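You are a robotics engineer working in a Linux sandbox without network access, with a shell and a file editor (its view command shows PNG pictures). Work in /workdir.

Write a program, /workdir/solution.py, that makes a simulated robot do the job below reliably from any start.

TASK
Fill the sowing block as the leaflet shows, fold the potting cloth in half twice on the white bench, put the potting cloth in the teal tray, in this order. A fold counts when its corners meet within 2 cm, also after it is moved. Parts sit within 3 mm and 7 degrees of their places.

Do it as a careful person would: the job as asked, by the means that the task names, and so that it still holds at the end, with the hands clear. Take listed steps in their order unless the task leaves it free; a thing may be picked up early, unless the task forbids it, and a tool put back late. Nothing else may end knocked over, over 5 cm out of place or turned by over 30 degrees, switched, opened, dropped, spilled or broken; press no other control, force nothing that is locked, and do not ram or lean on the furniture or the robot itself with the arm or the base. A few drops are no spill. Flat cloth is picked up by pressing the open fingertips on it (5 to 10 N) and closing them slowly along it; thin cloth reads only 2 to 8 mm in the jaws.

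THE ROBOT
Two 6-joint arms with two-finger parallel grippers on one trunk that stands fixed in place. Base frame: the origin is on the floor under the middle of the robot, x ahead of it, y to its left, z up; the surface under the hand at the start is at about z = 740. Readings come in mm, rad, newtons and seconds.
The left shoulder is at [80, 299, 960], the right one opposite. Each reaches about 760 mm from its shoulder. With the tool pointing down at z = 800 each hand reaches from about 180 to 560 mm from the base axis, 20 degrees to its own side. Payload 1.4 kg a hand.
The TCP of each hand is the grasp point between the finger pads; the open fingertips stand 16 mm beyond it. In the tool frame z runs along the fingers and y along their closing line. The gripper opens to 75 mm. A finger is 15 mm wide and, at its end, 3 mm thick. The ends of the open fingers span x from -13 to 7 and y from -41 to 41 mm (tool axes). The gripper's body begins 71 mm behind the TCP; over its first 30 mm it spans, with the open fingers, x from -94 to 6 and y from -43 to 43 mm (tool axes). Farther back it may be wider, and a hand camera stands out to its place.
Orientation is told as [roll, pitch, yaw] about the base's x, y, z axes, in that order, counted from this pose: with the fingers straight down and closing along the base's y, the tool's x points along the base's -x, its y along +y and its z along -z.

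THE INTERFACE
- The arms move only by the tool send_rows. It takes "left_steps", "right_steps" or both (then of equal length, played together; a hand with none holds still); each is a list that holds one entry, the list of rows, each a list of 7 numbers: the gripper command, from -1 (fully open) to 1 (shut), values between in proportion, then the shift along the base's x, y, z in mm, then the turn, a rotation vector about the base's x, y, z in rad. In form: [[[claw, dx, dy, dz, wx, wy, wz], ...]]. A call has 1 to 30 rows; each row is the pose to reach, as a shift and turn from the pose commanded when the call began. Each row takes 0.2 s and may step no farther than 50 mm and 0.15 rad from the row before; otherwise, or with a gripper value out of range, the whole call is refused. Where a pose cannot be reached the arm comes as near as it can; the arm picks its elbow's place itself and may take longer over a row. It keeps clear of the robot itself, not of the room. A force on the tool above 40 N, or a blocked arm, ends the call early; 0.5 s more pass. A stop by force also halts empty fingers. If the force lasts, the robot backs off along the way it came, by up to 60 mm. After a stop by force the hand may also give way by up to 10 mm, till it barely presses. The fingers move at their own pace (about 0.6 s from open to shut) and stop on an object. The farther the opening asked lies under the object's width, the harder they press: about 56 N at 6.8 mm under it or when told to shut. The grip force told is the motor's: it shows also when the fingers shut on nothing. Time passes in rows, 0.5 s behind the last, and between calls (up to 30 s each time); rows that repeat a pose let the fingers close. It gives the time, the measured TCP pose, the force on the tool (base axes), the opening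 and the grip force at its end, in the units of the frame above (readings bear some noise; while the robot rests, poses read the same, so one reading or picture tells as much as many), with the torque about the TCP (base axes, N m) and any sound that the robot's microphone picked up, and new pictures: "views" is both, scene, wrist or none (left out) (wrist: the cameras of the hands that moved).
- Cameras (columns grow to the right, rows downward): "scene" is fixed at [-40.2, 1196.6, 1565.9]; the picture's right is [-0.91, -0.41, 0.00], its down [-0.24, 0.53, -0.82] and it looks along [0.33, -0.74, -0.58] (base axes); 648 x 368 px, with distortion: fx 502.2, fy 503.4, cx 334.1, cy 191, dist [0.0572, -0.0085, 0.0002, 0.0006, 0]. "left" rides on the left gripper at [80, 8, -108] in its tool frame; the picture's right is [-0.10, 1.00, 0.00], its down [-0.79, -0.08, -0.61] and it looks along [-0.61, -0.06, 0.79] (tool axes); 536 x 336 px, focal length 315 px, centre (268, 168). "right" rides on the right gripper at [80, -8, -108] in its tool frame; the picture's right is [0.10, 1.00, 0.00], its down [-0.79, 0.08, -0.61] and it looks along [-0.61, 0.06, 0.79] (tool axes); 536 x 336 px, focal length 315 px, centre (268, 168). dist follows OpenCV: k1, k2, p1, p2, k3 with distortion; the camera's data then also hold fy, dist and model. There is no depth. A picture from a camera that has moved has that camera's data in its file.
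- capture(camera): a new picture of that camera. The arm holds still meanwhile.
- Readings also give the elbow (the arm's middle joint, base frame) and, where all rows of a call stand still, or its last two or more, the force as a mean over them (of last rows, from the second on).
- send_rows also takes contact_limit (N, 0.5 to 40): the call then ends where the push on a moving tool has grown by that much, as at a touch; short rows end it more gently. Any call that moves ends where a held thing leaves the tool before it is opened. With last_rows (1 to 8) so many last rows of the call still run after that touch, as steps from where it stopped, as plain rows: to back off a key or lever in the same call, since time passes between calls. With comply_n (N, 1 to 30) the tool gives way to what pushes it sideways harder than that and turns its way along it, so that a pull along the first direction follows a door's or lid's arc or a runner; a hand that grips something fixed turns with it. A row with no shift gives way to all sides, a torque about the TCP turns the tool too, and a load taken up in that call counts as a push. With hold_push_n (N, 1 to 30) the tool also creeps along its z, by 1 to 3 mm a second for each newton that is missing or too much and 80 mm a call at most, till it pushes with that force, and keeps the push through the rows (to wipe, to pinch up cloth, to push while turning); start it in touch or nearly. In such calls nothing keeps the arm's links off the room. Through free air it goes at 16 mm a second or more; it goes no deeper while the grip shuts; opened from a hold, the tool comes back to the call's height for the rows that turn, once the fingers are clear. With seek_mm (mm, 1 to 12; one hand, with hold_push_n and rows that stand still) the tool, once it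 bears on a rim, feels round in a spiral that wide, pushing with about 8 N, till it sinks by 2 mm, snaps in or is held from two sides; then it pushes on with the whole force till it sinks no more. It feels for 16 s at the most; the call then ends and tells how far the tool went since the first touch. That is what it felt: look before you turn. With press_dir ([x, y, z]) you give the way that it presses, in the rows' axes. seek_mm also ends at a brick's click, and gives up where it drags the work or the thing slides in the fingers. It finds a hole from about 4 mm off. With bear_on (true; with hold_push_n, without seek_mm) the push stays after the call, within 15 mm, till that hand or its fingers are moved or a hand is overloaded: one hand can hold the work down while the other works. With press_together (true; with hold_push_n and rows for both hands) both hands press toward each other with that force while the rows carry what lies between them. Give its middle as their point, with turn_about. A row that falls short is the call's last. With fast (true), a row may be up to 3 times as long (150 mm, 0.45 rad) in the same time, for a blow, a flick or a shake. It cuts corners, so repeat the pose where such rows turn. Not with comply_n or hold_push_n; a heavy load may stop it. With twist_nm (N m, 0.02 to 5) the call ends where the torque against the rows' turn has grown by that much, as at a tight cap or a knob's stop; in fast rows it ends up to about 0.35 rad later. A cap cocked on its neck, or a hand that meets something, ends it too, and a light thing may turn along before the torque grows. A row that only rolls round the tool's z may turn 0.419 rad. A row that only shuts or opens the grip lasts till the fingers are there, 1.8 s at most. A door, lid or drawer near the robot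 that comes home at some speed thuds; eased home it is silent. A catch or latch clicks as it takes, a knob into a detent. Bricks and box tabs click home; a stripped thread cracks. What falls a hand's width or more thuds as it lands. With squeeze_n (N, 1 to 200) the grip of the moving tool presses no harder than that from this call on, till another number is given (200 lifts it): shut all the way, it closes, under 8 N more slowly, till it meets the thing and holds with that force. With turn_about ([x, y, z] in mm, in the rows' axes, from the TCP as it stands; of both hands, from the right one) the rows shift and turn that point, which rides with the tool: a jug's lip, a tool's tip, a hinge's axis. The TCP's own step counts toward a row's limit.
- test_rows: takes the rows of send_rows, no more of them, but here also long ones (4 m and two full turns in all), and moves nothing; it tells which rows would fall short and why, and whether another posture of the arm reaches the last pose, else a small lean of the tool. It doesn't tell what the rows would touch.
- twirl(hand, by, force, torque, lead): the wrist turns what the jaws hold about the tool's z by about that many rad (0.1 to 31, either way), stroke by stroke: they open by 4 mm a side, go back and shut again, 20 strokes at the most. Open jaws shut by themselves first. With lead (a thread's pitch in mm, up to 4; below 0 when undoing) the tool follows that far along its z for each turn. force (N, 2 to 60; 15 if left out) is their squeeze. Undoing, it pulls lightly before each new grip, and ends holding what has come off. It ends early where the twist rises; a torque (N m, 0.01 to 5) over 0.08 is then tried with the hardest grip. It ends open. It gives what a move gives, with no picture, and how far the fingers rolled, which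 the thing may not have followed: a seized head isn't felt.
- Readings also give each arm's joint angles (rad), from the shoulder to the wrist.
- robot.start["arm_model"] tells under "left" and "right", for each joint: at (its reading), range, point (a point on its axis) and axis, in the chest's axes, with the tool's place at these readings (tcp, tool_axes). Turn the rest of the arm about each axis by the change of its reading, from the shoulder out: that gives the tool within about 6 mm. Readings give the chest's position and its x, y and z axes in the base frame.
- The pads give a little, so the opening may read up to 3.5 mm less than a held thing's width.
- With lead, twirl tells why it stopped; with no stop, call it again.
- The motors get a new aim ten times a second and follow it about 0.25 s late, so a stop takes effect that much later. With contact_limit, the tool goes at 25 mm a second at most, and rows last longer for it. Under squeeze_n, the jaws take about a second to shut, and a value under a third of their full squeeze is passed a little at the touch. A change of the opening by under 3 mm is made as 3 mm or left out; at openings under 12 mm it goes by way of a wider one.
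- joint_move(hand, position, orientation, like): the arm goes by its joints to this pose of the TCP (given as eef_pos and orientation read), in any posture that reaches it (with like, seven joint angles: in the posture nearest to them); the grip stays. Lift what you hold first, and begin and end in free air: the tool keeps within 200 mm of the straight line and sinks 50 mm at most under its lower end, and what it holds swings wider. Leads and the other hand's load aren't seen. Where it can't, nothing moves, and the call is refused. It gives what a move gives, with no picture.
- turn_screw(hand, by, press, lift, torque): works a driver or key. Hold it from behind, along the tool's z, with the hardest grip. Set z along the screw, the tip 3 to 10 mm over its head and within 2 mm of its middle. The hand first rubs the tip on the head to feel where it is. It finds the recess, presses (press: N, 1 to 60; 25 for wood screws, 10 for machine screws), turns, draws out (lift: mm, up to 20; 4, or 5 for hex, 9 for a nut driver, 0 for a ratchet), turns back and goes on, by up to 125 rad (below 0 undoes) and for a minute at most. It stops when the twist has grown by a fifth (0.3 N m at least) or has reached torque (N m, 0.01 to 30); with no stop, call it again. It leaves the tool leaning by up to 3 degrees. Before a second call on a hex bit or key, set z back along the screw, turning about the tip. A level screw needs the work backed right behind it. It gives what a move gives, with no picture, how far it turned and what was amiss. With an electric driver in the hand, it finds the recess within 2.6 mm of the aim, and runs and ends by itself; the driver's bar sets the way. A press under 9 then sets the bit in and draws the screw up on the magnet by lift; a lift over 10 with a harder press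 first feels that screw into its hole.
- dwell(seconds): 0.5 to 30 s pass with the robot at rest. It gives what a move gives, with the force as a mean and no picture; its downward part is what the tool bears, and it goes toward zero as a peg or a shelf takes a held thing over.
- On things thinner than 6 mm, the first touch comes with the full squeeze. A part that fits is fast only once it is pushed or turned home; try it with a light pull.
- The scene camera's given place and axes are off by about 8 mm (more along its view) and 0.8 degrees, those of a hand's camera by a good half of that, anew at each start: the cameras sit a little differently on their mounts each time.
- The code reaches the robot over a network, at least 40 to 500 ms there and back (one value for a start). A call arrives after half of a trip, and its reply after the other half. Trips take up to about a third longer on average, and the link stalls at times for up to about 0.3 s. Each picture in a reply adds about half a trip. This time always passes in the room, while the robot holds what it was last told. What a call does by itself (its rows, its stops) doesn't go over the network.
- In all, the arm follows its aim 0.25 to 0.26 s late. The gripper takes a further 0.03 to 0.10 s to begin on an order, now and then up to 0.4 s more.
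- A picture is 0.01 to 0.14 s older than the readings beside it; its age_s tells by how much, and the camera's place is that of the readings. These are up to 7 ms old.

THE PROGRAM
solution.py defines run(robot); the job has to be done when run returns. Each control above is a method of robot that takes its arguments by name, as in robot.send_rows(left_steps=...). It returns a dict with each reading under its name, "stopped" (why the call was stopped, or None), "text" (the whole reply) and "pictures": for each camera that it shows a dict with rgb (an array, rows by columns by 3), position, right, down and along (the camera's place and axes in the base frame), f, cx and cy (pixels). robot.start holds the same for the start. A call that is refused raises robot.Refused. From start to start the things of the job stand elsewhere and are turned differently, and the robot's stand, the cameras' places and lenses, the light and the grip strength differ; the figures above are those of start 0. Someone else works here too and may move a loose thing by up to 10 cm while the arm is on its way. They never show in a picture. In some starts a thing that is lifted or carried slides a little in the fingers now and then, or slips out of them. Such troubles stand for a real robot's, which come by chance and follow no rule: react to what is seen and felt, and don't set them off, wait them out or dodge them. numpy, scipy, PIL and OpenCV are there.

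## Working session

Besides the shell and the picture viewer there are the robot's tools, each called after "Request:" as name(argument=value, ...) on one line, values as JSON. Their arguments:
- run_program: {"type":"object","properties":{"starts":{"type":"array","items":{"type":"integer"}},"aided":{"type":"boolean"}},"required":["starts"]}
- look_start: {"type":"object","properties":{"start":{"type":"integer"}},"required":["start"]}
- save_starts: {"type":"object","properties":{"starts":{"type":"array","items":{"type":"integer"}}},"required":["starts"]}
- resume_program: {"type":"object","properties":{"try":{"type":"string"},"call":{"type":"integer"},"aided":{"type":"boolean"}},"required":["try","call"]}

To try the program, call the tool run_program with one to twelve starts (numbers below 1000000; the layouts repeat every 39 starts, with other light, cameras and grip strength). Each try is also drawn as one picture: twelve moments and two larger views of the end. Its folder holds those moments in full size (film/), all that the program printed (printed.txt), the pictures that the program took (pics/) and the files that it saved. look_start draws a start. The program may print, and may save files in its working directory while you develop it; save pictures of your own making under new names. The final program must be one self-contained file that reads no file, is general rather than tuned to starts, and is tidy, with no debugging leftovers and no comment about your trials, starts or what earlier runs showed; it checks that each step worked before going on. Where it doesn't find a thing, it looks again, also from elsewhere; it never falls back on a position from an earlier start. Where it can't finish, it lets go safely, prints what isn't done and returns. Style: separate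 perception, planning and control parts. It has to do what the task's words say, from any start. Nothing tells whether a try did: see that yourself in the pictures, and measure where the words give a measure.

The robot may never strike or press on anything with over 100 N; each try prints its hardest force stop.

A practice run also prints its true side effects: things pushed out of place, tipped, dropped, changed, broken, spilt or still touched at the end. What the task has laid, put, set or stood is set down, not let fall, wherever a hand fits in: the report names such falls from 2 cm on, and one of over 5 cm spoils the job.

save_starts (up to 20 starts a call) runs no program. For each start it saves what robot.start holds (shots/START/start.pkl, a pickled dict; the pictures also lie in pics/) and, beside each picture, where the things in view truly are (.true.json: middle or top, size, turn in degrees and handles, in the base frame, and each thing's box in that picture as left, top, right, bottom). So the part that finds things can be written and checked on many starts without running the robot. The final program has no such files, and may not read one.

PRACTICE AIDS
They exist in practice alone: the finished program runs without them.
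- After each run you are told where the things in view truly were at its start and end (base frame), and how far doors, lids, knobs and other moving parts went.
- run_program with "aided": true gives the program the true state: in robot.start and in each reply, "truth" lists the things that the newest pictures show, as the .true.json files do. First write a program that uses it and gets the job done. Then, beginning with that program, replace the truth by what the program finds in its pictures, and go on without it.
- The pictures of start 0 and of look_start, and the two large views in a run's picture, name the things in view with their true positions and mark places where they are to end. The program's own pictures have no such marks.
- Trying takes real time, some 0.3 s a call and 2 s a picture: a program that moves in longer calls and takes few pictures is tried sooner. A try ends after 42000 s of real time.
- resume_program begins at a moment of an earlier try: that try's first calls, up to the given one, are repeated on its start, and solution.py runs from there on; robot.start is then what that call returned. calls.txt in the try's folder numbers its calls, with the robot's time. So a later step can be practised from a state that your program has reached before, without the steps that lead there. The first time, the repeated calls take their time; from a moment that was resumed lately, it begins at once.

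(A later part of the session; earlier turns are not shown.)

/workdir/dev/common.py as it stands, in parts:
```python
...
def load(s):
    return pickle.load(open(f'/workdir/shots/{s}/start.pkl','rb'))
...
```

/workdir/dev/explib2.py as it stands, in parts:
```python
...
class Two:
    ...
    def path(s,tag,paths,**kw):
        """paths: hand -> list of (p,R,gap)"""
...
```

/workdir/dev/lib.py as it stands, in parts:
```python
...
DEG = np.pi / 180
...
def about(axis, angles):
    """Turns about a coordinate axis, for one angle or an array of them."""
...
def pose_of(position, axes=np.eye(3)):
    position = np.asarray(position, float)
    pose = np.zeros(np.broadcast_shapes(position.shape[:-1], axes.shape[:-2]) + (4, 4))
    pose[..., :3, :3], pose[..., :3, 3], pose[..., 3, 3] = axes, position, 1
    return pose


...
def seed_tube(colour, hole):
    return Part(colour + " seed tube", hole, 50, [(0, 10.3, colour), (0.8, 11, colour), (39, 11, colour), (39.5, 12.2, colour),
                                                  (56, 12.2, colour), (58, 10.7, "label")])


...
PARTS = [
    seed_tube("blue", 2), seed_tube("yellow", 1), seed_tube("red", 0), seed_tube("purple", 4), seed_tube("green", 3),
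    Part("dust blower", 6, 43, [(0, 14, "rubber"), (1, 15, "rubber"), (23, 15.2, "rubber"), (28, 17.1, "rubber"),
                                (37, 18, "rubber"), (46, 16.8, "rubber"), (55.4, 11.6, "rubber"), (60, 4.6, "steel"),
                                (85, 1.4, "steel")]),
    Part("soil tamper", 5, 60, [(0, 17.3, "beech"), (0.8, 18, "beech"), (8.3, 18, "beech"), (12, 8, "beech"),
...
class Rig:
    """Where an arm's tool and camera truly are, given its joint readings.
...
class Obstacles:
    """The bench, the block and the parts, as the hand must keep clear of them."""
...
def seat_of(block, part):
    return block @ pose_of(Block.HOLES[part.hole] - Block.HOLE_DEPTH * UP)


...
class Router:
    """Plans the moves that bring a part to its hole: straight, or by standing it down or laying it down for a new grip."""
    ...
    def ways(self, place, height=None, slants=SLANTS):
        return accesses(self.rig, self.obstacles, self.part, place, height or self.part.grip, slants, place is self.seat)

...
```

```bash
cd /workdir; ls runs/084_start41 | grep -v '^m0'; ls runs/084_start61 | grep -v '^m0'; for n in 41 66 68; do echo == $n; grep -E "\] (take|put|TROUBLE|STOP)" runs/084_start$n/log.txt | sed -E 's/ +/ /g; s/\.[0-9]+//g; s/ seed tube//' | cut -c1-90 | head -44; done
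```

```text
calls.txt
film.png
log.txt
printed.txt
solution.py
cal.pkl
calls.txt
film.png
log.txt
printed.txt
solution.py
== 41
[97 260s] take blue [480 395 790] yaw 13 slant 30 room 21 gap 42
[110 306s] put blue True [633 336 800] yaw 4 slant 30 room 22
[121 335s] TROUBLE the blue does not go into its hole
[124 337s] put blue True [632 335 801] yaw 4 slant 30 room 23
[143 370s] take yellow [381 246 789] yaw -9 slant 30 room 37 gap 42
[156 394s] put yellow True [630 387 799] yaw -1 slant 30 room 11
[175 430s] take red [461 260 789] yaw -86 slant 30 room 25 gap 42
[188 454s] put red True [629 437 798] yaw -6 slant 31 room 11
[206 489s] take purple [424 319 790] yaw 3 slant 30 room 38 gap 42
[219 512s] put purple True [634 233 800] yaw -7 slant 30 room 22
[239 549s] take green [518 515 790] yaw 15 slant 30 room 24 gap 42
[252 572s] put green True [633 284 799] yaw -2 slant 30 room 13
[267 601s] take dust blower [400 518 783] yaw 33 slant 15 room 31 gap 53
[279 623s] put dust blower True [569 384 792] yaw 9 slant 15 room 14
[295 651s] take soil tamper [423 428 800] yaw 20 slant 20 room 25 gap 41
[308 675s] put soil tamper True [569 436 808] yaw 35 slant 20 room 14
[325 708s] take seedling dibber [324 111 782] yaw -35 slant 15 room 30 gap 42
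[338 731s] put seedling dibber True [573 233 794] yaw -7 slant 15 room 16
[354 763s] take dropper bottle [464 209 781] yaw -13 slant 25 room 29 gap 47
[367 785s] put dropper bottle True [573 281 790] yaw 68 slant 25 room 12
[384 818s] take leaf brush [367 426 781] yaw 22 slant 25 room 29 gap 45
[397 841s] put leaf brush True [572 334 788] yaw 74 slant 25 room 10
[405 861s] TROUBLE the block is not where it was
[435 914s] put leaf brush True [572 335 788] yaw 74 slant 24 room 10
[443 937s] TROUBLE the block is not where it was
[473 990s] put leaf brush True [572 335 788] yaw 74 slant 24 room 10
[481 1012s] TROUBLE the block is not where it was
[511 1065s] put leaf brush True [572 335 788] yaw 74 slant 24 room 10
[519 1087s] TROUBLE the block is not where it was
[549 1140s] put leaf brush True [572 334 788] yaw 74 slant 24 room 10
[557 1161s] TROUBLE the block is not where it was
[587 1214s] put leaf brush True [572 334 788] yaw 74 slant 24 room 10
[595 1234s] TROUBLE the block is not where it was
[625 1287s] put leaf brush True [572 335 788] yaw 74 slant 24 room 10
[633 1308s] TROUBLE the block is not where it was
[663 1361s] put leaf brush True [572 335 788] yaw 74 slant 24 room 10
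[671 1382s] TROUBLE the block is not where it was
[701 1435s] put leaf brush True [572 335 788] yaw 74 slant 24 room 10
[709 1456s] TROUBLE the block is not where it was
[739 1508s] put leaf brush True [572 335 788] yaw 74 slant 24 room 10
[747 1530s] TROUBLE the block is not where it was
[777 1583s] put leaf brush True [572 335 788] yaw 74 slant 24 room 10
[785 1604s] TROUBLE the block is not where it was
[819 1666s] put leaf brush True [574 334. 788] yaw -66 slant 24 room 10
== 66
[77 151s] take soil tamper [444 558 800] yaw 34 slant 10 room 18 gap 41
[89 201s] put soil tamper False [360. 150. 800] yaw -27 slant 10 room 48
[103 223s] take dust blower [279 477 783] yaw 39 slant 5 room 31 gap 53
[115 257s] put dust blower False [450. 180. 780] yaw -17 slant 5 room 29
[129 279s] take dropper bottle [368 416 781] yaw 71 slant 0 room 25 gap 47
[141 314s] put dropper bottle False [390. 210. 778] yaw -25 slant 0 room 16
[155 338s] take yellow [403 364 790] yaw 11 slant 5 room 32 gap 42
[167 367s] put yellow False [390. 375. 790] yaw 13 slant 4 room 39
[181 390s] take yellow [390. 375. 790.] yaw 13 slant 5 room 38 gap 42
[193 419s] put yellow False [390. 375. 788] yaw 13 slant 5 room 36
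[205 437s] take yellow [390. 375. 790.] yaw 13 slant 5 room 38 gap 42
[216 464s] put yellow False [390. 375. 788] yaw 13 slant 5 room 36
[228 482s] take yellow [390. 375. 790.] yaw 13 slant 5 room 38 gap 42
[240 510s] put yellow False [390. 375. 787] yaw 13 slant 5 room 36
[252 528s] take yellow [390. 375. 790.] yaw 13 slant 5 room 38 gap 42
[263 556s] put yellow False [390. 375. 789] yaw 13 slant 5 room 38
[275 573s] take yellow [390. 375. 790.] yaw 13 slant 5 room 38 gap 42
[286 600s] put yellow False [390. 375. 787] yaw 13 slant 5 room 35
[298 618s] take yellow [390. 375. 790.] yaw 13 slant 5 room 38 gap 42
[309 646s] put yellow False [390. 375. 790] yaw 13 slant 5 room 38
[321 664s] take yellow [390. 375. 790.] yaw 13 slant 5 room 38 gap 42
[332 689s] put yellow False [390. 375. 789] yaw 13 slant 5 room 37
[344 707s] take yellow [390. 375. 790.] yaw 13 slant 5 room 38 gap 42
[356 733s] put yellow False [390. 375. 789] yaw 13 slant 5 room 38
[369 753s] take yellow [390. 375. 790.] yaw 13 slant 5 room 38 gap 42
[381 782s] put yellow False [390. 375. 789] yaw 13 slant 5 room 38
[393 801s] take yellow [390. 375. 790.] yaw 13 slant 5 room 38 gap 42
[404 830s] put yellow False [390. 375. 789] yaw 13 slant 5 room 37
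[416 848s] take yellow [390. 375. 790.] yaw 13 slant 5 room 38 gap 42
[428 877s] put yellow False [390. 375. 788] yaw 13 slant 5 room 37
[440 897s] take yellow [390. 375. 790.] yaw 13 slant 5 room 38 gap 42
[451 925s] put yellow False [390. 375. 789] yaw 13 slant 5 room 37
[463 943s] take yellow [390. 375. 790.] yaw 13 slant 5 room 38 gap 42
[474 972s] put yellow False [390. 375. 788] yaw 13 slant 5 room 37
[486 991s] take yellow [390. 375. 790.] yaw 13 slant 5 room 38 gap 42
[497 1017s] put yellow False [390. 375. 787] yaw 13 slant 5 room 35
[509 1036s] take yellow [390. 375. 790.] yaw 13 slant 5 room 38 gap 42
[520 1060s] put yellow False [390. 375. 788] yaw 13 slant 5 room 36
[532 1078s] take yellow [390. 375. 790.] yaw 13 slant 5 room 38 gap 42
[543 1102s] put yellow False [390. 375. 789] yaw 13 slant 5 room 37
[555 1119s] take yellow [390. 375. 790.] yaw 13 slant 5 room 38 gap 42
[566 1143s] put yellow False [390. 375. 790] yaw 13 slant 5 room 38
[578 1162s] take yellow [390. 375. 790.] yaw 13 slant 5 room 38 gap 42
[589 1186s] put yellow False [390. 375. 789] yaw 13 slant 5 room 37
== 68
[76 138s] take blue [504 405 790] yaw 83 slant 25 room 26 gap 42
[89 164s] put blue True [607 338 797] yaw 4 slant 25 room 19
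[105 188s] take yellow [481 249 790] yaw -7 slant 25 room 35 gap 42
[118 206s] put yellow True [613 288 799] yaw 9 slant 26 room 11
[134 228s] take red [396 332 790 ] yaw 6 slant 30 room 34 gap 42
[147 247s] put red True [619 239 799] yaw -36 slant 30 room 12
[166 277s] take purple [491 173 790] yaw -16 slant 25 room 38 gap 42
[179 295s] put purple True [594 438 797] yaw 15 slant 25 room 19
[196 317s] take green [358 242 790] yaw -11 slant 25 room 27 gap 42
[209 336s] put green True [599 391 799] yaw 10 slant 25 room 10
[226 358s] take dust blower [486 546 783] yaw 30 slant 40 room 30 gap 53
[239 377s] put dust blower True [672 295 793] yaw -10 slant 41 room 12
[255 398s] take soil tamper [511 460 800] yaw 30 slant 40 room 25 gap 41
[268 417s] put soil tamper True [678 244 808] yaw -5 slant 40 room 11
[284 446s] take seedling dibber [333 398 782] yaw 50 slant 40 room 31 gap 42
[297 465s] put seedling dibber True [654 447 791] yaw 14 slant 40 room 14
[312 487s] take leaf brush [295 197 781 ] yaw -24 slant 0 room 29 gap 45
[324 506s] put leaf brush False [390. 225. 780] yaw -13 slant 0 room 29
[338 525s] take leaf brush [390. 225. 781.] yaw -13 slant 5 room 29 gap 45
[350 541s] put leaf brush False [390. 225. 779] yaw -13 slant 5 room 27
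[364 562s] take leaf brush [390. 225. 781.] yaw -13 slant 5 room 29 gap 45
[376 579s] put leaf brush False [390. 225. 779] yaw -13 slant 5 room 27
[390 598s] take leaf brush [390. 225. 781.] yaw -13 slant 5 room 29 gap 45
[402 614s] put leaf brush False [390. 225. 779] yaw -13 slant 5 room 27
[416 633s] take leaf brush [390. 225. 781.] yaw -13 slant 5 room 29 gap 45
[428 649s] put leaf brush False [390. 225. 779] yaw -13 slant 5 room 27
[442 668s] take leaf brush [390. 225. 781.] yaw -13 slant 5 room 29 gap 45
[454 683s] put leaf brush False [390. 225. 779] yaw -13 slant 5 room 27
[468 705s] take leaf brush [390. 225. 781.] yaw -13 slant 5 room 29 gap 45
[480 721s] put leaf brush False [390. 225. 780] yaw -13 slant 5 room 28
[494 741s] take leaf brush [390. 225. 781.] yaw -13 slant 5 room 29 gap 45
[506 757s] put leaf brush False [390. 225. 778] yaw -13 slant 5 room 27
[520 776s] take leaf brush [390. 225. 781.] yaw -13 slant 5 room 29 gap 45
[532 793s] put leaf brush False [390. 225. 779] yaw -13 slant 5 room 27
[546 812s] take leaf brush [390. 225. 781.] yaw -13 slant 5 room 29 gap 45
[558 828s] put leaf brush False [390. 225. 780] yaw -13 slant 5 room 28
[572 849s] take leaf brush [390. 225. 781.] yaw -13 slant 5 room 29 gap 45
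[584 865s] put leaf brush False [390. 225. 779] yaw -13 slant 5 room 27
[598 883s] take leaf brush [390. 225. 781.] yaw -13 slant 5 room 29 gap 45
[610 899s] put leaf brush False [390. 225. 779] yaw -13 slant 5 room 28
[624 918s] take leaf brush [390. 225. 781.] yaw -13 slant 5 room 29 gap 45
[636 935s] put leaf brush False [390. 225. 778] yaw -13 slant 5 room 26
[650 955s] take leaf brush [390. 225. 781.] yaw -13 slant 5 room 29 gap 45
[662 972s] put leaf brush False [390. 225. 779] yaw -13 slant 5 room 27
```

```bash
cd /workdir; find runs -name log.pkl | wc -l; grep -nE "found|block " runs/084_start66/log.txt | head -28 | cut -c1-150; sed -n 70,80p runs/084_start66/calls.txt | cut -c1-200; echo; awk '/^\[(39[0-9]|40[0-9]) /' runs/084_start41/log.txt | cut -c1-160; tail -32 runs/084_start41/log.txt | head -16 | cut -c1-160; echo; awk '/^\[(31[0-9]|32[0-9]) /' runs/084_start68/log.txt | cut -c1-160; sed -n 308,328p runs/084_start68/calls.txt | cut -c1-100
```

```text
176
1:[4 9s] block 0.94 633 stay 0 misses [0.2]
2:[7 13s] block 0.89 670 stay 0 misses [1.5 1.6]
3:[10 17s] block 0.93 693 stay 0 misses [2.2 1.2 1.5]
4:[13 22s] block 0.88 699 stay 0 misses [2.1 1.3 1.6 0.5]
5:[16 28s] block 0.87 670 stay 0 misses [2.  1.2 1.9 0.7 1.3]
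6:[19 32s] block 0.91 615 stay 0 misses [2.  1.2 1.8 0.6 1.9 1. ]
7:[22 38s] block 0.94 655 stay 0 misses [1.8 1.3 1.7 0.6 1.9 1.3 1.4]
8:[26 48s] block 0.88 699 stay 0 misses [1.8 1.3 1.8 0.6 1.8 1.3 1.5 0.2]
9:[29 53s] block 0.89 699 stay 0 misses [1.8 1.3 1.8 0.6 1.8 1.3 1.5 0.4 0.6]
10:[32 57s] block 0.93 557 stay 0 misses [1.8 1.3 1.8 0.6 1.8 1.3 1.5 0.4 0.8 1. ]
11:[35 62s] block 0.93 644 stay 0 misses [1.8 1.3 1.8 0.6 1.8 1.3 1.5 1.  0.6 1.3 1.9]
12:[38 66s] block 0.87 574 stay 0 misses [1.8 1.3 1.8 0.6 1.8 1.3 1.5 0.9 0.7 1.2 2.1 1.5]
13:[41 70s] block 0.88 691 stay 0 misses [1.8 1.3 1.8 0.6 1.8 1.3 1.5 1.  0.6 1.3 1.9 1.6 1.1]
14:[44 74s] block 0.84 388 stay 0 misses [1.8 1.3 1.8 0.6 1.8 1.3 1.5 1.  0.7 1.3 1.9 1.7 1.2 1.3]
15:[61 111s] found blue seed tube [375.74 538.82 740.  ] [-0.   -0.01  1.  ] 0.52
16:[61 111s] found yellow seed tube [403.01 363.62 740.37] [0.01 0.01 1.  ] 0.58
17:[61 111s] found red seed tube [377.23 282.01 740.72] [-0.01 -0.01  1.  ] 0.52
18:[61 111s] found purple seed tube [571.46 216.18 740.5 ] [-0.01  0.    1.  ] 0.64
19:[61 111s] found green seed tube [288.82 322.9  740.  ] [0.01 0.   1.  ] 0.65
20:[61 111s] found dust blower [278.9  477.94 740.13] [ 0.01 -0.    1.  ] 0.77
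21:[61 111s] found soil tamper [444.72 558.82 740.26] [-0.  0.  1.] 0.82
22:[61 111s] found seedling dibber [307.64 230.05 739.83] [ 0.   -0.01  1.  ] 0.55
23:[61 111s] found leaf brush [443.36 288.48 740.66] [-0.    0.01  1.  ] 0.57
24:[61 111s] found dropper bottle [368.9  416.49 740.43] [-0.  0.  1.] 0.71
25:[76 151s] found blue seed tube [373.01 529.77 748.23] [0.54 0.82 0.21] 0.57
26:[76 151s] found red seed tube [378.17 281.95 740.58] [-0.01  0.    1.  ] 0.6
27:[76 151s] found seedling dibber [309.1  229.45 740.33] [-0.01  0.    1.  ] 0.57
735:    raise Failure("the block does not get full")
70 142.2 s capture
71 144.3 s send_rows
72 145.6 s dwell
73 145.9 s capture
74 149.9 s send_rows
75 151.2 s dwell
76 151.5 s capture
77 181.9 s test_rows
78 185.9 s send_rows
79 187.2 s dwell
80 187.4 s capture

[391 831s]   refit leaf brush [ 0.62  0.5  -1.07  0.21  0.49 -0.  ] 0.69 0.73 136
[392 834s]    settle [ 1.37 -0.97 -0.48] [-0.12 -0.03 -0.3 ]
[393 836s]   gap 24.5 held [16.68  0.   35.85]
[396 841s]   held [-0.44  0.16 -0.45 -0.06 -0.01  0.03] 0.83 24.5
[397 841s] put leaf brush True [572.57 334.27 788.95] yaw 74 slant 25 room 10
[400 848s]   held [-0.23  0.19 -0.56 -0.12  0.    0.06] 0.78 24.5
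[400 848s]   block [ 0.16 -0.14 -0.2  -0.05  0.02 -0.22] 0.8 165
[404 856s]   held [-0.03  0.25  0.41 -0.13 -0.01  0.06] 0.55 24.5
[404 856s]   slid? [-1.26 -0.47  6.29 -0.23  5.31  0.12] 0.79 SLID
[404 856s]   block [-1.21  0.49 -0.11  0.    0.01 -0.  ] 0.41 115
[405 861s] TROUBLE the block is not where it was
[408 869s] block again [602.66 336.58 767.24] 0.78 260
[822 1676s]   held [ 0.64 -0.21 -0.3   0.09  0.01 -0.04] 0.88 24.5
[822 1676s]   block [-2.32  0.   -0.18  0.04  0.01  0.05] 0.71 133
[826 1684s]   held [ 1.11  0.09 -0.82  0.01  0.01 -0.01] 0.51 24.5
[826 1684s]   slid? [-0.57 -0.52  6.75  0.03  5.54 -0.01] 0.73 SLID
[826 1684s]   block [ 0.02 -0.36 -0.42 -0.    0.04 -0.18] 0.64 110
[826 1684s]    settle [ 1.29 -4.19 -4.76] [ 5.1   2.5  -0.28]
[827 1688s]    settle [-0.6  -0.11 -2.68] [1.2  0.95 0.04]
[828 1690s]   down 6 0 [ 1.42 -0.49  6.37] [2.6 0.6 3.5]
[829 1692s]   down -3 0.0 [ 2.19 -1.38 14.35] [3.  0.7 4.7]
[830 1695s] TROUBLE the leaf brush does not go into its hole
[830 1695s] FAILED Traceback (most recent call last):
  File "solution.py", line 2625, in run
    step()
    ~~~~^^
  File "solution.py", line 2301, in run
    self.put()

[310 484s]   refit seedling dibber [ 2.12  0.28 -0.71 -0.05  0.28 -0.  ] 0.69 0.93 74
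[312 487s] take leaf brush [295.26 197.36 781.1 ] yaw -24 slant 0 room 29 gap 45.655172413793096
[315 493s]   refit leaf brush [ 0.7  -0.96 -0.03 -0.23 -0.2  -0.  ] 0.54 0.74 139
[318 497s]   refit leaf brush [ 0.58  1.21  0.22 -0.13 -0.4   0.  ] 0.61 0.7 145
[319 499s]    settle [ 0.42  0.26 -0.37] [ 0.32 -0.16  0.28]
[320 501s]   gap 24.6 held [-0.58 -0.   40.42]
[323 506s]   held [-0.56 -0.23  0.3   0.12  0.    0.  ] 0.8 24.6
[324 506s] put leaf brush False [390.   225.   780.72] yaw -13 slant 0 room 29
[327 510s]   held [-0.69 -0.19  0.44  0.13  0.01  0.  ] 0.76 24.6
308 482.8 s send_rows
309 483.9 s dwell
310 484.1 s capture
311 487.1 s send_rows
312 488.6 s test_rows
313 492.0 s send_rows
314 493.1 s dwell
315 493.3 s capture
316 495.9 s send_rows
317 497.0 s dwell
318 497.1 s capture
319 499.2 s send_rows
320 501.1 s send_rows
321 504.4 s send_rows
322 505.5 s dwell
323 505.6 s capture
324 506.8 s test_rows
325 508.6 s send_rows
326 509.7 s dwell
327 509.9 s capture
328 511.5 s send_rows
```

```bash
cd /workdir; ls runs/084_start41/m04[0]*; python3 -c "
import cv2,numpy as np,glob
f=sorted(glob.glob('runs/084_start41/m040*block.jpg'))[:3]+sorted(glob.glob('runs/084_start41/m08[23]*block.jpg'))[-1:]
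print(f); I=[cv2.imread(x) for x in f]; cv2.imwrite('view/a.png',np.vstack([np.hstack(I[:2]),np.hstack(I[2:4])]))"
```

```text
runs/084_start41/m0400_block.jpg
runs/084_start41/m0400_held.jpg
runs/084_start41/m0404_block.jpg
runs/084_start41/m0404_held.jpg
runs/084_start41/m0408_block.jpg
['runs/084_start41/m0400_block.jpg', 'runs/084_start41/m0404_block.jpg', 'runs/084_start41/m0408_block.jpg', 'runs/084_start41/m0826_block.jpg']
```

View /workdir/view/a.png

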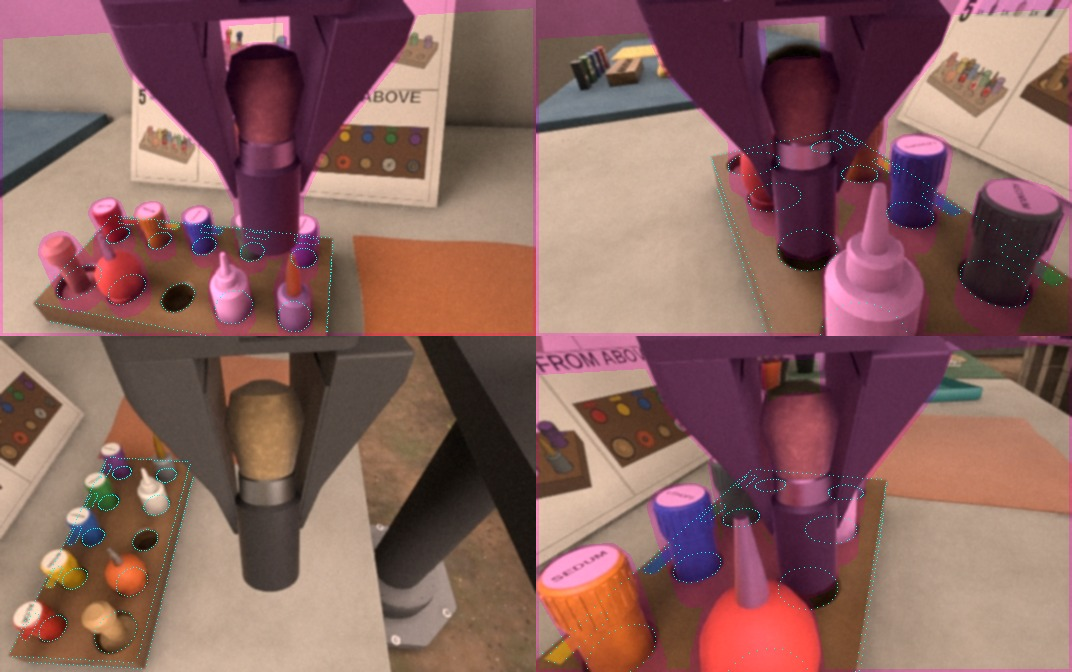

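```bash
cd /workdir; cat src/25_seeparts.py; sed -n 334,352p runs/084_start68/calls.txt | cut -c1-40 | tr '\n' ';'; cat dev/dry.sh; sed -n 1,200p dev/fake.py | cut -c1-220 | head -70
```

```text
# ======================================================================================================
# Perception: the parts
# ======================================================================================================

# Logarithms of red to green, of blue to green and of the brightness, each relative to the bench.
COLOURS = {
    "red": (0.95, -0.08, -0.65), "yellow": (0.2, -1.1, -0.33), "blue": (-0.41, 0.52, -0.5), "green": (-0.48, -0.42, -0.75),
    "purple": (0.4, 0.58, -0.8), "rubber": (0.64, -0.5, -0.5), "steel": (0.03, -0.02, -0.35), "beech": (0.18, -0.28, -0.2),
    "grey": (-0.03, 0.03, -0.55), "brass": (0.25, -0.93, -0.6), "milky": (0.01, 0.0, -0.2), "black": (0.02, 0.02, -1.25),
    "bristle": (0.14, -0.23, -0.35),
}


def likeness(view, material):
    """How well each pixel's colour fits a material, from 0 to 1; saturation may differ more than hue."""
    red, blue, light = COLOURS[material]
    strength = np.hypot(red, blue)
    along = ((view.red - red) * red + (view.blue - blue) * blue) / strength / (0.06 + 0.25 * strength)
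    across = ((view.red - red) * blue - (view.blue - blue) * red) / strength / (0.06 + 0.1 * strength)
    return np.exp(-0.5 * (along**2 + across**2 + ((np.log(view.light) - light) / 0.45)**2)).astype(np.float32)


def part_scores(sights, part, poses):
    """For each pose, how well the part's colours and sides would match the pictures, from 0 to 1."""
    feet, axes = poses[:, None, :3, 3], poses[:, None, :3, 2]
    heights, radii = part.bands[:, :1], part.bands[:, 1:]
    total, weight = np.zeros(len(poses)), np.zeros(len(poses))
    for view, usable in sights:
        near = np.flatnonzero(sample(cv2.dilate(usable, np.ones((41, 41))), view.project((feet + axes * 35)[:, 0])))
        centres, ray = feet[near] + axes[near] * heights, view.camera[:3, 3] - feet[near] - axes[near] * 35
        side = unit(np.cross(axes[near], ray))
        front = np.cross(side, axes[near])
        faces = np.stack([view.project(centres + radii * (0.83 * front + way * side)) for way in (0.55, -0.55)])
        rims = np.stack([view.project(centres + radii * way * side) for way in (1, -1)])
        materials = np.array(part.band_materials)
        colour = np.zeros(faces.shape[:-1])
        for material in set(part.band_materials):
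            colour[..., materials == material] = sample(likeness(view, material), faces[:, :, materials == material])
        across = unit(rims[0] - rims[1])
        products = np.stack([across[..., 0]**2, 2 * across[..., 0] * across[..., 1], across[..., 1]**2], -1)
        edge = soft(np.sqrt(np.maximum((sample(view.tensor, rims) * products).sum(-1), 0)), 0.05, 0.4)
        face_seen, rim_seen = sample(usable, faces), sample(usable, rims)
        colour = (colour * face_seen).sum((0, 2)) / (face_seen.sum((0, 2)) + 1)
        edges = (edge * rim_seen).sum(2) / (rim_seen.sum(2) + 0.5)
        share = face_seen.mean((0, 2)) * soft(np.linalg.norm(ray[:, 0], axis=1), 900, 400)
        total[near] += share * np.sqrt(colour * np.sqrt(edges.prod(0)))
        weight[near] += share
    return total / (weight + 0.25)


def peaks(poses, scores, count, apart=15):
    """The best poses that lie apart from each other."""
    scores, best = scores.copy(), []
    middles = apply(poses, [0, 0, 35])
    for _ in range(count):
        k = scores.argmax()
        best.append(poses[k])
        scores[np.linalg.norm(middles - middles[k], axis=1) < apart] = -1
    return best


def level_shifts(span, step):
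    offsets = np.arange(-span, span + 0.1, step)
    return grid_of(offsets, offsets, [0])


def fit_part(sights, part, guess, information, sunk=0.0):
    """Align a part from a guessed pose; gives the fit and a rating of it from 0 to 1."""
    fit = align(sights, lambda eye: part.outline(eye, sunk), guess, information, (4, 3, 2, 1.5))
    return fit, float(np.sqrt(fit.support * part_scores(sights, part, fit.pose[None])[0]))


def search_part(sights, part, poses, information, count):
    """The best rated fit that starts from one of the poses."""
    scores = np.concatenate([part_scores(sights, part, poses[k:k + 20000]) for k in range(0, len(poses), 20000)])
    fits = []
    for peak in peaks(poses, scores, count, 25):
        guesses = shifted(peak, level_shifts(3, 1.5))
        fits.append(fit_part(sights, part, guesses[part_scores(sights, part, guesses).argmax()], information))
    return max(fits, key=lambda found: found[1])


def shown_share(view, usable, part, pose):
    points = part.outline(apply(np.linalg.inv(pose), view.camera[:3, 3]))[0]
    return (sample(usable, view.project(apply(pose, points))) > 0.99).mean()


def fit_held(view, part, gripped):
    """The part's pose in the tool frame. It may have slid from the pose it was gripped in, or clearly swung."""
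    axes, sights = view.tool[:3, :3], [(view, view.free)]

    def snapped(swing, span, step):
        offsets = np.arange(-span, span + 0.1, step)
        guess = view.tool @ pose_of([0, 0, 0], about(1, swing)) @ gripped
        return snap(view, view.free, part.outline, guess, grid_of(offsets, [-0.4, 0, 0.4], offsets) @ axes.T)

    def aligned(guess, swing):
        return align(sights, part.outline, guess, spread_of([0.7, 0.5, 0.7], [0.4 * DEG, swing, 0.4 * DEG], axes), (2, 1.5))

    fit = aligned(snapped(0, 5, 0.4)[0], 0.1 * DEG)
    say('  held',twist_between(gripped,np.linalg.inv(view.tool)@fit.pose)/[1,1,1,DEG,DEG,DEG],round(fit.support,2),view.gap)  # DEV
    if fit.support < 0.75:
        guess = max((snapped(swing, 16, 0.8) for swing in np.arange(-30, 31, 5) * DEG), key=lambda found: found[1])[0]
        slid = aligned(snap(view, view.free, part.outline, guess, level_shifts(0.9, 0.3)[:, [0, 2, 1]] @ axes.T)[0], 3 * DEG)
        say('  slid?',twist_between(gripped,np.linalg.inv(view.tool)@slid.pose)/[1,1,1,DEG,DEG,DEG],round(slid.support,2),'SLID'*int(slid.support>max(fit.support+.2,.66)))  # DEV
        if slid.support > max(fit.support + 0.2, 0.66):
            fit = slid
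    mark(view,'held',part.outline,fit.pose)  # DEV
    return np.linalg.inv(view.tool) @ fit.pose if fit.support > 0.45 else gripped
334 520.9 s send_rows;335 522.0 s dwell;336 522.1 s capture;337 525.1 s send_rows;338 526.6 s test_rows;339 527.9 s send_rows;340 529.0 s dwell;341 529.2 s capture;342 531.8 s send_rows;343 532.9 s dwell;344 533.1 s capture;345 535.1 s send_rows;346 536.9 s send_rows;347 540.2 s send_rows;348 541.3 s dwell;349 541.5 s capture;350 543.5 s test_rows;351 545.0 s send_rows;352 546.1 s dwell;#!/bin/bash
cd /workdir/dev; echo "$@" | tr ' ' '\n' | xargs -P 2 -I{} sh -c 'K=drape,flip,haul,slide,pat OMP_NUM_THREADS=1 OPENBLAS_NUM_THREADS=1 python3 fake.py {} > /tmp/fk_{}.txt 2>&1'
python3 - "$@" <<'P'
import re,sys
for i in sys.argv[1:]:
    t=open(f'/tmp/fk_{i}.txt').read()
    for w,k in (('drape','D'),('flip','F')): t=re.sub(w+r' ([\d.]+) \[([^,]*),([^,]*),([^,]*),[^\]]*\]',k+r'\1(\2\3\4)',t)
    t=re.sub(r'haul (\d\d+\.\d|[3-9]\.\d) \[[^\]]*\] \|','',t); t=re.sub(r'flip inf False \||CLOSE [\d ]* (10|9) \|','',t)
    t=re.sub(r'slide (\d) ([\d.]+) \[[^\]]*\] \[[^\]]*\]',r's\1:\2',t)
    print(re.sub(r' +',' ',t.strip().replace(',',''))[-300:])
P
"""dry run of solution.py with a perfect robot and an ideal cloth"""
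import sys,os,numpy as np,pickle; sys.path.insert(0,'/workdir'); from common import *
LAY=pickle.load(open('/workdir/dev/layouts.pkl','rb')); os.makedirs('/tmp/fk',exist_ok=True); os.chdir('/tmp/fk')
import solution as S
class Fake:
    Refused=ValueError
    def __init__(s,n):
        s.start=dict(load(n)); s.T=truth(n); s.start['truth']=list(s.T.values()); s.t=0
        s.P={a:S.read_pose(s.start,a) for a in ('left','right')}; s.g={a:75. for a in s.P}; s.k={a:S.Kinematics(s.start,a) for a in s.P}; s.wr=999
    def reply(s):
        r=dict(stopped=None,text='',time_s=s.t,truth=list(s.T.values()),pictures={})
        for a,P in s.P.items(): r.update({a+'_eef_pos':P[:3,3].tolist(),a+'_orientation':Rot.from_matrix(P[:3,:3]@S.about(1,-np.pi)).as_euler('xyz').tolist(),a+'_finger_gap':max(s.g[a],2.),a+'_contact_force':[0,0,0]})
        return r
    def send_rows(s,**k):
        ways={}
        for a in s.P:
            if a+'_steps' in k:
                rows=np.array(k[a+'_steps'][0]); d=np.diff(np.r_[np.zeros((1,6)),rows[:,1:]],axis=0); R=Rot.from_rotvec(np.r_[np.zeros((1,3)),rows[:,4:]])
                assert np.linalg.norm(d[:,:3],axis=1).max()<=50.01 and (R[1:]*R[:-1].inv()).magnitude().max()<=.1501,('step',a,np.linalg.norm(d[:,:3],axis=1).max(),(R[1:]*R[:-1].inv()).magnitude().max())
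                ways[a]=S.nudged(s.P[a],rows[:,1:]); s.P[a]=ways[a][-1]; s.g[a]=(1-rows[-1,0])*37.5; n=len(rows)
        d=S.room_between(*[S.arm_balls(s.k[a],s.k[a].inverse(ways.get(a,s.P[a][None]))) for a in s.P]); s.wr=min(s.wr,d.min()); d.min()<10 and print("CLOSE",S._CLOCK[0],d.argmin(),n,round(d.min()),end=" |")
        s.t+=n*.2+.5; return s.reply()
    def dwell(s,seconds): s.t+=seconds; return s.reply()
    def test_rows(s,**k): return dict(text='fine')
    def capture(s,camera): return dict(pictures={camera:s.start['pictures'][camera]})
if __name__=='__main__':
    tr=lambda o,f:S.Trace(o,f,np.zeros(20)); um=S.Watch.unmoved
    S.Watch.find_cloth=lambda s,g,*r:(s.look_over(S.apply(g[1],g[0].points),1),tr(*g))[1]; S.Watch.find_tray=lambda s,v=():None; S.Watch.unmoved=lambda *a:True; S.Watch.far_end=lambda s,f:f
    S.say=lambda *a: print(*a,end=' |') if str(a[0]).strip().startswith(tuple(os.environ.get('K','haul,slide,STOP').split(','))) else None
    for n in map(int,sys.argv[1:]):
        l=LAY[n%39]; C=l['C']; c=C.mean(0); t=l['tray'] or [c[0],c[1]-320,-90]
        def survey(s): s.edge=max(160,l['edge']); s.tray=tr(S.Tray.OUTER,S.frame_at(t[:2],t[2]*S.DEG)); return tr(S.Cloth.OPEN,S.frame_at(c,S.heading(C[0]+C[3]-C[1]-C[2])-np.pi/2))
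        S.Watch.survey=survey; S._CLOCK[:]=0,0; r=S.Recorder(Fake(n)); W=S.Workplace(r); W.block=S.pose_of([*l['block'][:2],768],S.about(2,l['block'][2]*S.DEG)); print(n,np.round(t),end=' ')
        try: F=S.Folding(W); F.fold_once(); F.fold_again(); F.put_away()
        except S.Failure as e: print('FAIL',e,end='')
        print(round(S._CLOCK[1]))
```

```bash
cd /workdir; cat src/12_parts.py; cat src/40_plan.py
```

```text
class Part:
    """A turned part. Its frame lies in the middle of its foot, with z along its axis.

    It is held at the height grip. The profile lists height, radius and the material from there on, from the foot's
    rim up to the top.
    """

    def __init__(self, name, hole, grip, profile):
        self.name, self.hole, self.grip = name, hole, grip
        self.profile = np.array([(0, 0)] + [row[:2] for row in profile] + [(profile[-1][0], 0)], float)
        self.materials = [profile[0][2]] + [row[2] for row in profile]
        self.height, self.width = self.profile[-1, 0], 2 * self.profile[:, 1].max()
        self.normals = unit(np.diff(self.profile, axis=0)[:, ::-1] * [-1, 1])
        heights = np.linspace(4, self.height - 4, 10)
        self.bands = np.c_[heights, self.radius(heights)]
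        self.band_materials = [self.materials[k - 1] for k in np.searchsorted(self.profile[:, 0], heights)]
        heights = np.linspace(0, self.height, 16)
        self.discs = np.c_[heights, np.max([self.radius(heights + offset) for offset in (-2, 0, 2)], 0)]

    def radius(self, z):
        return np.interp(z, self.profile[1:-1, 0], self.profile[1:-1, 1], left=0, right=0)

    def hides(self, points, eye):
        """Whether the part's own body lies between points on it and the eye."""
        ray = points[:, None] + unit(eye - points)[:, None] * np.geomspace(1.5, 70, 14)[:, None]
        return (np.hypot(ray[..., 0], ray[..., 1]) < self.radius(ray[..., 2]) - 0.25).any(1)

    def outline(self, eye, sunk=0.0):
        """The silhouette and the lines between materials above the height sunk, seen from a point: points and directions."""
        distance, bearing, pieces = np.hypot(eye[0], eye[1]), heading(eye), []
        for (z0, r0), (z1, r1), (up, out) in zip(self.profile, self.profile[1:], self.normals):
            cosine = (out * r0 - up * (eye[2] - z0)) / (out * distance + 1e-9)
            if abs(cosine) < 1 and z1 - z0 > 3.5:
                for turn in about(2, bearing + np.arccos(cosine) * np.array([1, -1])):
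                    pieces.append(line_points(turn @ [r0, 0, z0], turn @ [r1, 0, z1], 2))
        for k, (z, r) in enumerate(self.profile[1:-1]):
            turns = about(2, bearing + np.linspace(0, 2 * np.pi, int(2.5 * r) + 2, endpoint=False))
            points = turns @ [r, 0, z]
            below, above = (((eye - points) * (turns @ [out, 0, up])).sum(1) > 0 for up, out in self.normals[k:k + 2])
            shown = below | above if self.materials[k] != self.materials[k + 1] else below != above
            pieces.append((points[shown], turns[shown][..., 1]))
        points, directions = joined(pieces)
        shown = ~self.hides(points, eye) & (points[:, 2] >= sunk)
        return points[shown], directions[shown]

    def lying(self):
        """The part's pose as it lies with its middle over the origin and its top toward x."""
        z, r = self.profile.T
        middle = np.average(self.bands[:, 0], weights=self.bands[:, 1]**2)
        slopes = np.arange(-9, 9.5, 0.5)[:, None] * DEG
        lifts = (r * np.cos(slopes) - (z - middle) * np.sin(slopes)).max(1)
        return pose_of(lifts.min() * UP, about(1, np.pi / 2 - slopes[lifts.argmin(), 0])) @ pose_of(-middle * UP)

    def distance(self, points):
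        """Distance from points in the part's frame to its body."""
        beyond = np.maximum(np.hypot(points[:, 0], points[:, 1])[:, None] - self.discs[:, 1], 0)
        return np.hypot(beyond, points[:, 2:] - self.discs[:, 0]).min(1)

    def balls(self, pose):
        """Rows of x, y, z and radius that roughly fill the part."""
        rim = about(2, np.arange(6) * np.pi / 3) @ [self.profile[2, 1] - 4, 0, 4]
        return np.c_[apply(pose, np.r_[rim, self.bands[2:, :1] * UP]), np.r_[[4.5] * 6, self.bands[2:, 1]]]

    def hull(self, pose):
        turns = about(2, np.arange(8) * np.pi / 4)
        return apply(pose, np.concatenate([turns @ [1.08 * r, 0, z] for z, r in self.profile]))


def seed_tube(colour, hole):
    return Part(colour + " seed tube", hole, 50, [(0, 10.3, colour), (0.8, 11, colour), (39, 11, colour), (39.5, 12.2, colour),
                                                  (56, 12.2, colour), (58, 10.7, "label")])


# In the leaflet's order. Holes 0 to 4 lie by the colour marks, 5 to 9 in the other row, both from the red end.
PARTS = [
    seed_tube("blue", 2), seed_tube("yellow", 1), seed_tube("red", 0), seed_tube("purple", 4), seed_tube("green", 3),
    Part("dust blower", 6, 43, [(0, 14, "rubber"), (1, 15, "rubber"), (23, 15.2, "rubber"), (28, 17.1, "rubber"),
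                                (37, 18, "rubber"), (46, 16.8, "rubber"), (55.4, 11.6, "rubber"), (60, 4.6, "steel"),
                                (85, 1.4, "steel")]),
    Part("soil tamper", 5, 60, [(0, 17.3, "beech"), (0.8, 18, "beech"), (8.3, 18, "beech"), (12, 8, "beech"),
                                (47, 8, "beech"), (54, 11.5, "beech"), (65, 11.5, "beech"), (71, 7.5, "beech")]),
    Part("seedling dibber", 9, 43, [(0, 11, "grey"), (1.4, 12.1, "grey"), (47, 12.1, "grey"), (50.5, 9, "grey"),
                                    (50.6, 6, "brass"), (70, 5, "brass"), (88, 2.2, "brass")]),
    Part("dropper bottle", 8, 41, [(0, 12.5, "milky"), (1.8, 14.6, "milky"), (43, 14.6, "milky"), (47, 10, "milky"),
                                   (47.1, 8, "milky"), (57, 8, "milky"), (57.1, 4, "milky"), (79.5, 1.6, "milky")]),
    Part("leaf brush", 7, 41, [(0, 12, "black"), (1, 13, "black"), (39, 13, "black"), (42, 11, "steel"),
                               (52, 11, "bristle"), (70, 14, "bristle"), (80, 11, "bristle"), (83, 5, "bristle")]),
]


# ======================================================================================================
# Planning: reach, clearance, ways and viewpoints
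# ======================================================================================================

CARRY_HEIGHT = 850.0


def reachable(kinematics, joints):
    return ((joints > kinematics.LIMITS[:, 0]) & (joints < kinematics.LIMITS[:, 1])).all(-1)


def segment_distance(points, start, end):
    span = end - start
    share = np.clip(((points - start) * span).sum(-1) / (span * span).sum(-1), 0, 1)
    return np.linalg.norm(points - start - span * share[..., None], axis=-1)


def body_clearance(kinematics, joints, gap=45.0):
    """Room between the hand and the robot's trunk and the arm's own links."""
    fingers = [[x, side * (gap / 2 + y), z, radius] for side in (1, -1)
               for x, y, z, radius in ((0, 0, 10, 6), (0, 4, -18, 6), (-5, 12, -55, 11), (-9, 8, -80, 15), (-79, 8, -77, 15))]
    balls = np.array([*fingers, [90, 0, -122, 22], [45, 0, -122, 8], [-44, 0, -115, 36]])
    centres = apply(kinematics.forward(joints), balls[:, :3])
    chain = kinematics.chain(joints)[..., None, :]
    trunk = np.linalg.norm(np.maximum(np.abs(centres - TRUNK_MIDDLE) - TRUNK_HALF, 0), axis=-1)
    foot = segment_distance(centres, kinematics.base - 100 * UP, kinematics.base) - 38
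    upper = segment_distance(centres, chain[..., 0, :, :], chain[..., 1, :, :]) - 42
    fore = segment_distance(centres, chain[..., 1, :, :], chain[..., 2, :, :]) - 38
    return (np.minimum.reduce([trunk, foot, upper, fore]) - balls[:, 3]).min(-1)


def arm_balls(kinematics, joints):
    """Centres and radii of balls that cover the forearm, the wrist, the hand and its camera."""
    hand = np.array([[-44, 0, -126, 48], [-79, 30, -85, 22], [-79, -30, -85, 22], [-9, 55, -80, 18], [-9, -55, -80, 18],
                     [90, 0, -122, 22], [45, 0, -122, 10], [-20, 0, -35, 32]])
    chain = kinematics.chain(joints)
    wrist = pose_of(chain[..., 3, :], about(2, joints[..., 0]) @ about(1, joints[..., 1:4].sum(-1)))
    forearm = chain[..., 2:3, :] + np.array([[0], [0.25], [0.5], [0.75], [1]]) * (chain[..., 1:2, :] - chain[..., 2:3, :])
    centres = np.concatenate([apply(kinematics.forward(joints), hand[:, :3]), apply(wrist, [[-55, 0, -10]]), forearm], -2)
    return centres, np.r_[hand[:, 3], 43, 57, 45, 50, 58, 62]


def room_between(one, other):
    """Room between two sets of balls."""
    apart = np.linalg.norm(one[0][..., :, None, :] - other[0][..., None, :, :], axis=-1)
    return (apart - one[1][:, None] - other[1]).min((-1, -2))


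def joint_way(kinematics, start, end, step=40.0):
    """Evenly spaced joint values after start up to end, in steps that one row can take."""
    poses = kinematics.forward(np.linspace(start, end, 13))
    shift = np.linalg.norm(np.diff(poses[:, :3, 3], axis=0), axis=1).max()
    turn = np.linalg.norm(rotvec(poses[1:, :3, :3] @ np.swapaxes(poses[:-1, :3, :3], 1, 2)), axis=1).max()
    return np.linspace(start, end, int(12 * max(shift / step, turn / 0.125)) + 2)[1:]


class Lookouts:
    """Postures of an arm from which its camera looks down on the bench from a safe height."""

    def __init__(self, rig):
        self.rig, kinematics = rig, rig.kinematics
        side = np.sign(kinematics.base[1])
        table = grid_of(np.arange(220, 541, 53), side * np.arange(-40, 641, 68), (895, 940, 985, 1030),
                        np.arange(-120, 121, 20) * DEG, np.arange(-22, 45, 11) * DEG)
        joints = kinematics.inverse(tool_pose(table[:, :3], table[:, 3], table[:, 4]))
        joints = joints[reachable(kinematics, joints) & (joints[:, 2] > 0.5)]
        self.joints = joints[body_clearance(kinematics, joints) > 35]

    def sight(self, points, gap, postures=None, load=(), steep=0.55):
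        """For each posture and point: 1 if seen from close by, less from afar or at a slant, 0 if hidden."""
        lens, cameras = self.rig.lens, self.rig.tool(self.joints if postures is None else postures) @ self.rig.mount
        seen = sample(lens.free_of(self.rig.mount, [*Hand.hulls(gap), *load], 18), lens.project(cameras, points))
        rays = cameras[:, None, :3, 3] - points
        distance = np.linalg.norm(rays, axis=2)
        behind_trunk = (points[:, 0] + rays[..., 0] * (860 - points[:, 2]) / rays[..., 2]) < 178
        for hull in load:
            seen *= apply(cameras @ np.linalg.inv(self.rig.mount), hull)[..., 2:].min(1) > CARRY_HEIGHT - 6
        return seen * ~behind_trunk * soft(distance, 800, 330) * soft(rays[..., 2] / distance, 0.3, steep)

    def covering(self, points, gap, count, taken=(), load=(), steep=0.55):
        """Postures that together show the points best, each unlike the others and those taken before."""
        sight, need, chosen = self.sight(points, gap, load=load, steep=steep), np.ones(len(points)), list(taken)
        for _ in range(count):
            novelty = np.ones(len(sight))
            for joints in chosen:
                novelty *= 1 - 0.7 * np.exp(-((self.joints - joints)**2).sum(1))
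            best = (sight @ need * novelty).argmax()
            need *= 1 - 0.65 * sight[best]
            chosen.append(self.joints[best])
        return chosen[len(taken):]

    def near(self, points, gap, joints, load=()):
        """The given posture if it shows the points well, or else a similar one that does."""
        postures = np.r_[[joints], self.joints]
        apart = np.linalg.norm((postures - joints) * [2, 1.5, 1, 1, 1.5, 0.7], axis=1)
        rating = self.sight(points, gap, postures, load).mean(1) - 0.2 * apart - 0.15 * (apart > 0)
        return postures[rating.argmax()]

    def spread(self, points, gap, count, taken):
        """Postures that show nearly all of the points and lie far apart in the joints."""
        sight = self.sight(points, gap).mean(1)
        pool, chosen = self.joints[sight > 0.72 * sight.max()], list(taken)
        for _ in range(count):
            apart = np.linalg.norm((pool[:, None] - np.array(chosen)) * [1.5, 1.5, 1, 1, 1.5, 0.7], axis=2)
            chosen.append(pool[apart.min(1).argmax()])
        return chosen[len(taken):]


def shortest_tour(start, stops):
    stops, tour = list(stops), [start]
    while stops:
        tour.append(stops.pop(int(np.argmin([np.abs(stop - tour[-1]).max() for stop in stops]))))
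    return tour[1:]


def high_way(kinematics, start, end, load=(), other=None):
    """Joint values from one raised posture to another, bowed to keep hand and load up and off the other arm's balls."""
    way, balls = joint_way(kinematics, start, end), np.array([*Hand.balls(40), *([*point, 0] for hull in load for point in hull)])
    bow = np.sin(np.linspace(0, np.pi, len(way) + 1)[1:, None])
    best = (-np.inf, way)
    for aside, back, out in itertools.product((0, 0.15, 0.35), (0, 0.1, 0.2, 0.35), (0, 0.25, 0.5)):
        trial = way + bow * [aside * np.sign(kinematics.base[1]), -back, 0, -out, 0, 0]
        height = (apply(kinematics.forward(trial), balls[:, :3])[..., 2] - balls[:, 3]).min(1)
        room = min(height.min() - min(CARRY_HEIGHT, height[0], height[-1]) + 2, body_clearance(kinematics, trial).min() - 20, 0)
        if other is not None:
            apart = room_between(arm_balls(kinematics, trial), other)
            room = min(room, apart.min() - min(30, apart[0], apart[-1]) + 2)
        if room > best[0]:
            best = (room, trial)
        if room == 0:
            break
    stops = np.r_[[start], best[1]]
    return np.concatenate([joint_way(kinematics, a, b, 48) for a, b in zip(stops, stops[1:])])
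```

```bash
cd /workdir/dev; cat common.py | head -20; python3 -c "
import pickle; L=pickle.load(open('layouts.pkl','rb')); print(L[29])"; grep -n "class Block" -A32 ../src/10_things.py | head -60; nproc
cat > t91.py <<'EOF'
import sys; sys.path.insert(0,'/workdir/dev')
from common import *
import os; os.chdir('/tmp')
from lib import *
rig=Rig(load(29),'left'); B=pose_of([635.5,341,768],about(2,97*DEG))
N={p.name:p for p in PARTS}
for turn in (0,np.pi):
    b=B@pose_of([0,0,0],about(2,turn))
    if abs(seat_of(b,N['red seed tube'])[1,3]-238)<20: B=b; break
places={p:seat_of(B,p) for p in PARTS[:8]}; places[N['dropper bottle']]=pose_of([312,473,740]); places[N['leaf brush']]=pose_of([390,225,740])
for n in ('dropper bottle','leaf brush'):
    p=N[n]; R=Router(rig,Obstacles(B,{q:v for q,v in places.items() if q is not p}),p)
    for tag,pl in (('src',places[p]),('seat',R.seat)):
        W=R.ways(pl); print(n,tag,pl[:3,3],len(W),sorted({round(w.slant/DEG) for w in W}))
EOF
python3 t91.py
```

```text
import pickle, json, numpy as np, cv2
def load(s):
    return pickle.load(open(f'/workdir/shots/{s}/start.pkl','rb'))
def truth(s):
    T={}
    for c in ('scene','left','right'):
        for t in json.load(open(f'/workdir/shots/{s}/pics/000_{c}.true.json'))['things']:
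            T.setdefault(t['name'],t)
    return T
def save(name,rgb):
    cv2.imwrite('/workdir/view/'+name, cv2.cvtColor(np.ascontiguousarray(rgb),cv2.COLOR_RGB2BGR))
def grid(ims,n):
    h=max(i.shape[0] for i in ims); w=max(i.shape[1] for i in ims)
    out=np.zeros((h*((len(ims)+n-1)//n),w*n,3),np.uint8)
    for k,i in enumerate(ims):
        out[(k//n)*h:(k//n)*h+i.shape[0],(k%n)*w:(k%n)*w+i.shape[1]]=i
    return out
def label(im,t):
    im=np.ascontiguousarray(im).copy()
    cv2.putText(im,str(t),(4,16),cv2.FONT_HERSHEY_SIMPLEX,0.55,(255,255,0),2)
{'edge': 253.0, 'C': array([[ 270.,  127.,  742.],
       [ 299., -195.,  741.],
       [ 641., -171.,  741.],
       [ 612.,  151.,  741.]]), 'block': [637.0, 342.0, 97.0], 'tray': [571.0, -371.0, -63.0], 'leaflet': None}
70:class Block:
71-    """The sowing block. Its frame lies in the middle of its top, with y toward the colour marks."""
72-
73-    HALF = np.array([128.0, 58.0])
74-    HEIGHT = 28.0
75-    TOP = BENCH + HEIGHT
76-    CHAMFER = 1.2
77-    HOLE_DEPTH = 18.0
78-    HOLES = np.array([[x, y, 0.0] for y in (30, -30) for x in (-102, -51, 0, 51, 102)])
79-    BORES = np.array([24, 24, 24, 24, 24, 38, 32, 28, 31, 26]) / 2
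80-    CORNERS = np.c_[HALF * [[-1, -1], [1, -1], [1, 1], [-1, 1]], np.zeros(4)]
81-
82-    @classmethod
83-    def outline(cls, eye):
84-        """The edges seen from a point: points and directions."""
85-        pieces = []
86-        for a, b in zip(cls.CORNERS, np.roll(cls.CORNERS, -1, 0)):
87-            pieces.append(line_points(a, b, 4))
88-            if (eye - a) @ np.cross(b - a, UP) > 0:
89-                pieces.append(line_points(a - cls.HEIGHT * UP, b - cls.HEIGHT * UP, 4))
90-        for hole in cls.HOLES[:5]:
91-            mark = hole + [[-12, 16.5, 0.2], [12, 16.5, 0.2], [12, 25, 0.2], [-12, 25, 0.2]]
92-            pieces += [line_points(a, b, 3) for a, b in zip(mark, np.roll(mark, -1, 0))]
93-        turns = about(2, np.arange(32) * np.pi / 16)
94-        for hole, bore in zip(cls.HOLES, cls.BORES):
95-            inner = hole + turns[..., 0] * bore - cls.CHAMFER * UP
96-            covered = ((eye - inner) * turns[..., 0]).sum(1) > (eye - inner)[:, 2]
97-            pieces.append((np.where(covered[:, None], hole + turns[..., 0] * (bore + cls.CHAMFER), inner), turns[..., 1]))
98-        return joined(pieces)
99-
100-    @classmethod
101-    def hull(cls):
102-        return np.r_[cls.CORNERS, cls.CORNERS - cls.HEIGHT * UP]
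2
dropper bottle src [312. 473. 740.] 1728 [-50, -45, -40, -35, -30, -25, -20, -15, -10, -5, 0, 5, 10, 15, 20, 25, 30, 35, 40, 45, 50, 55, 60]
dropper bottle seat [659.06 395.28 750.  ] 106 [35, 40, 45, 50, 55, 60]
leaf brush src [390. 225. 740.] 1690 [-50, -45, -40, -35, -30, -25, -20, -15, -10, -5, 0, 5, 10, 15, 20, 25, 30, 35, 40, 45, 50, 55, 60]
leaf brush seat [665.28 344.66 750.  ] 98 [35, 40, 45, 50, 55, 60]
```

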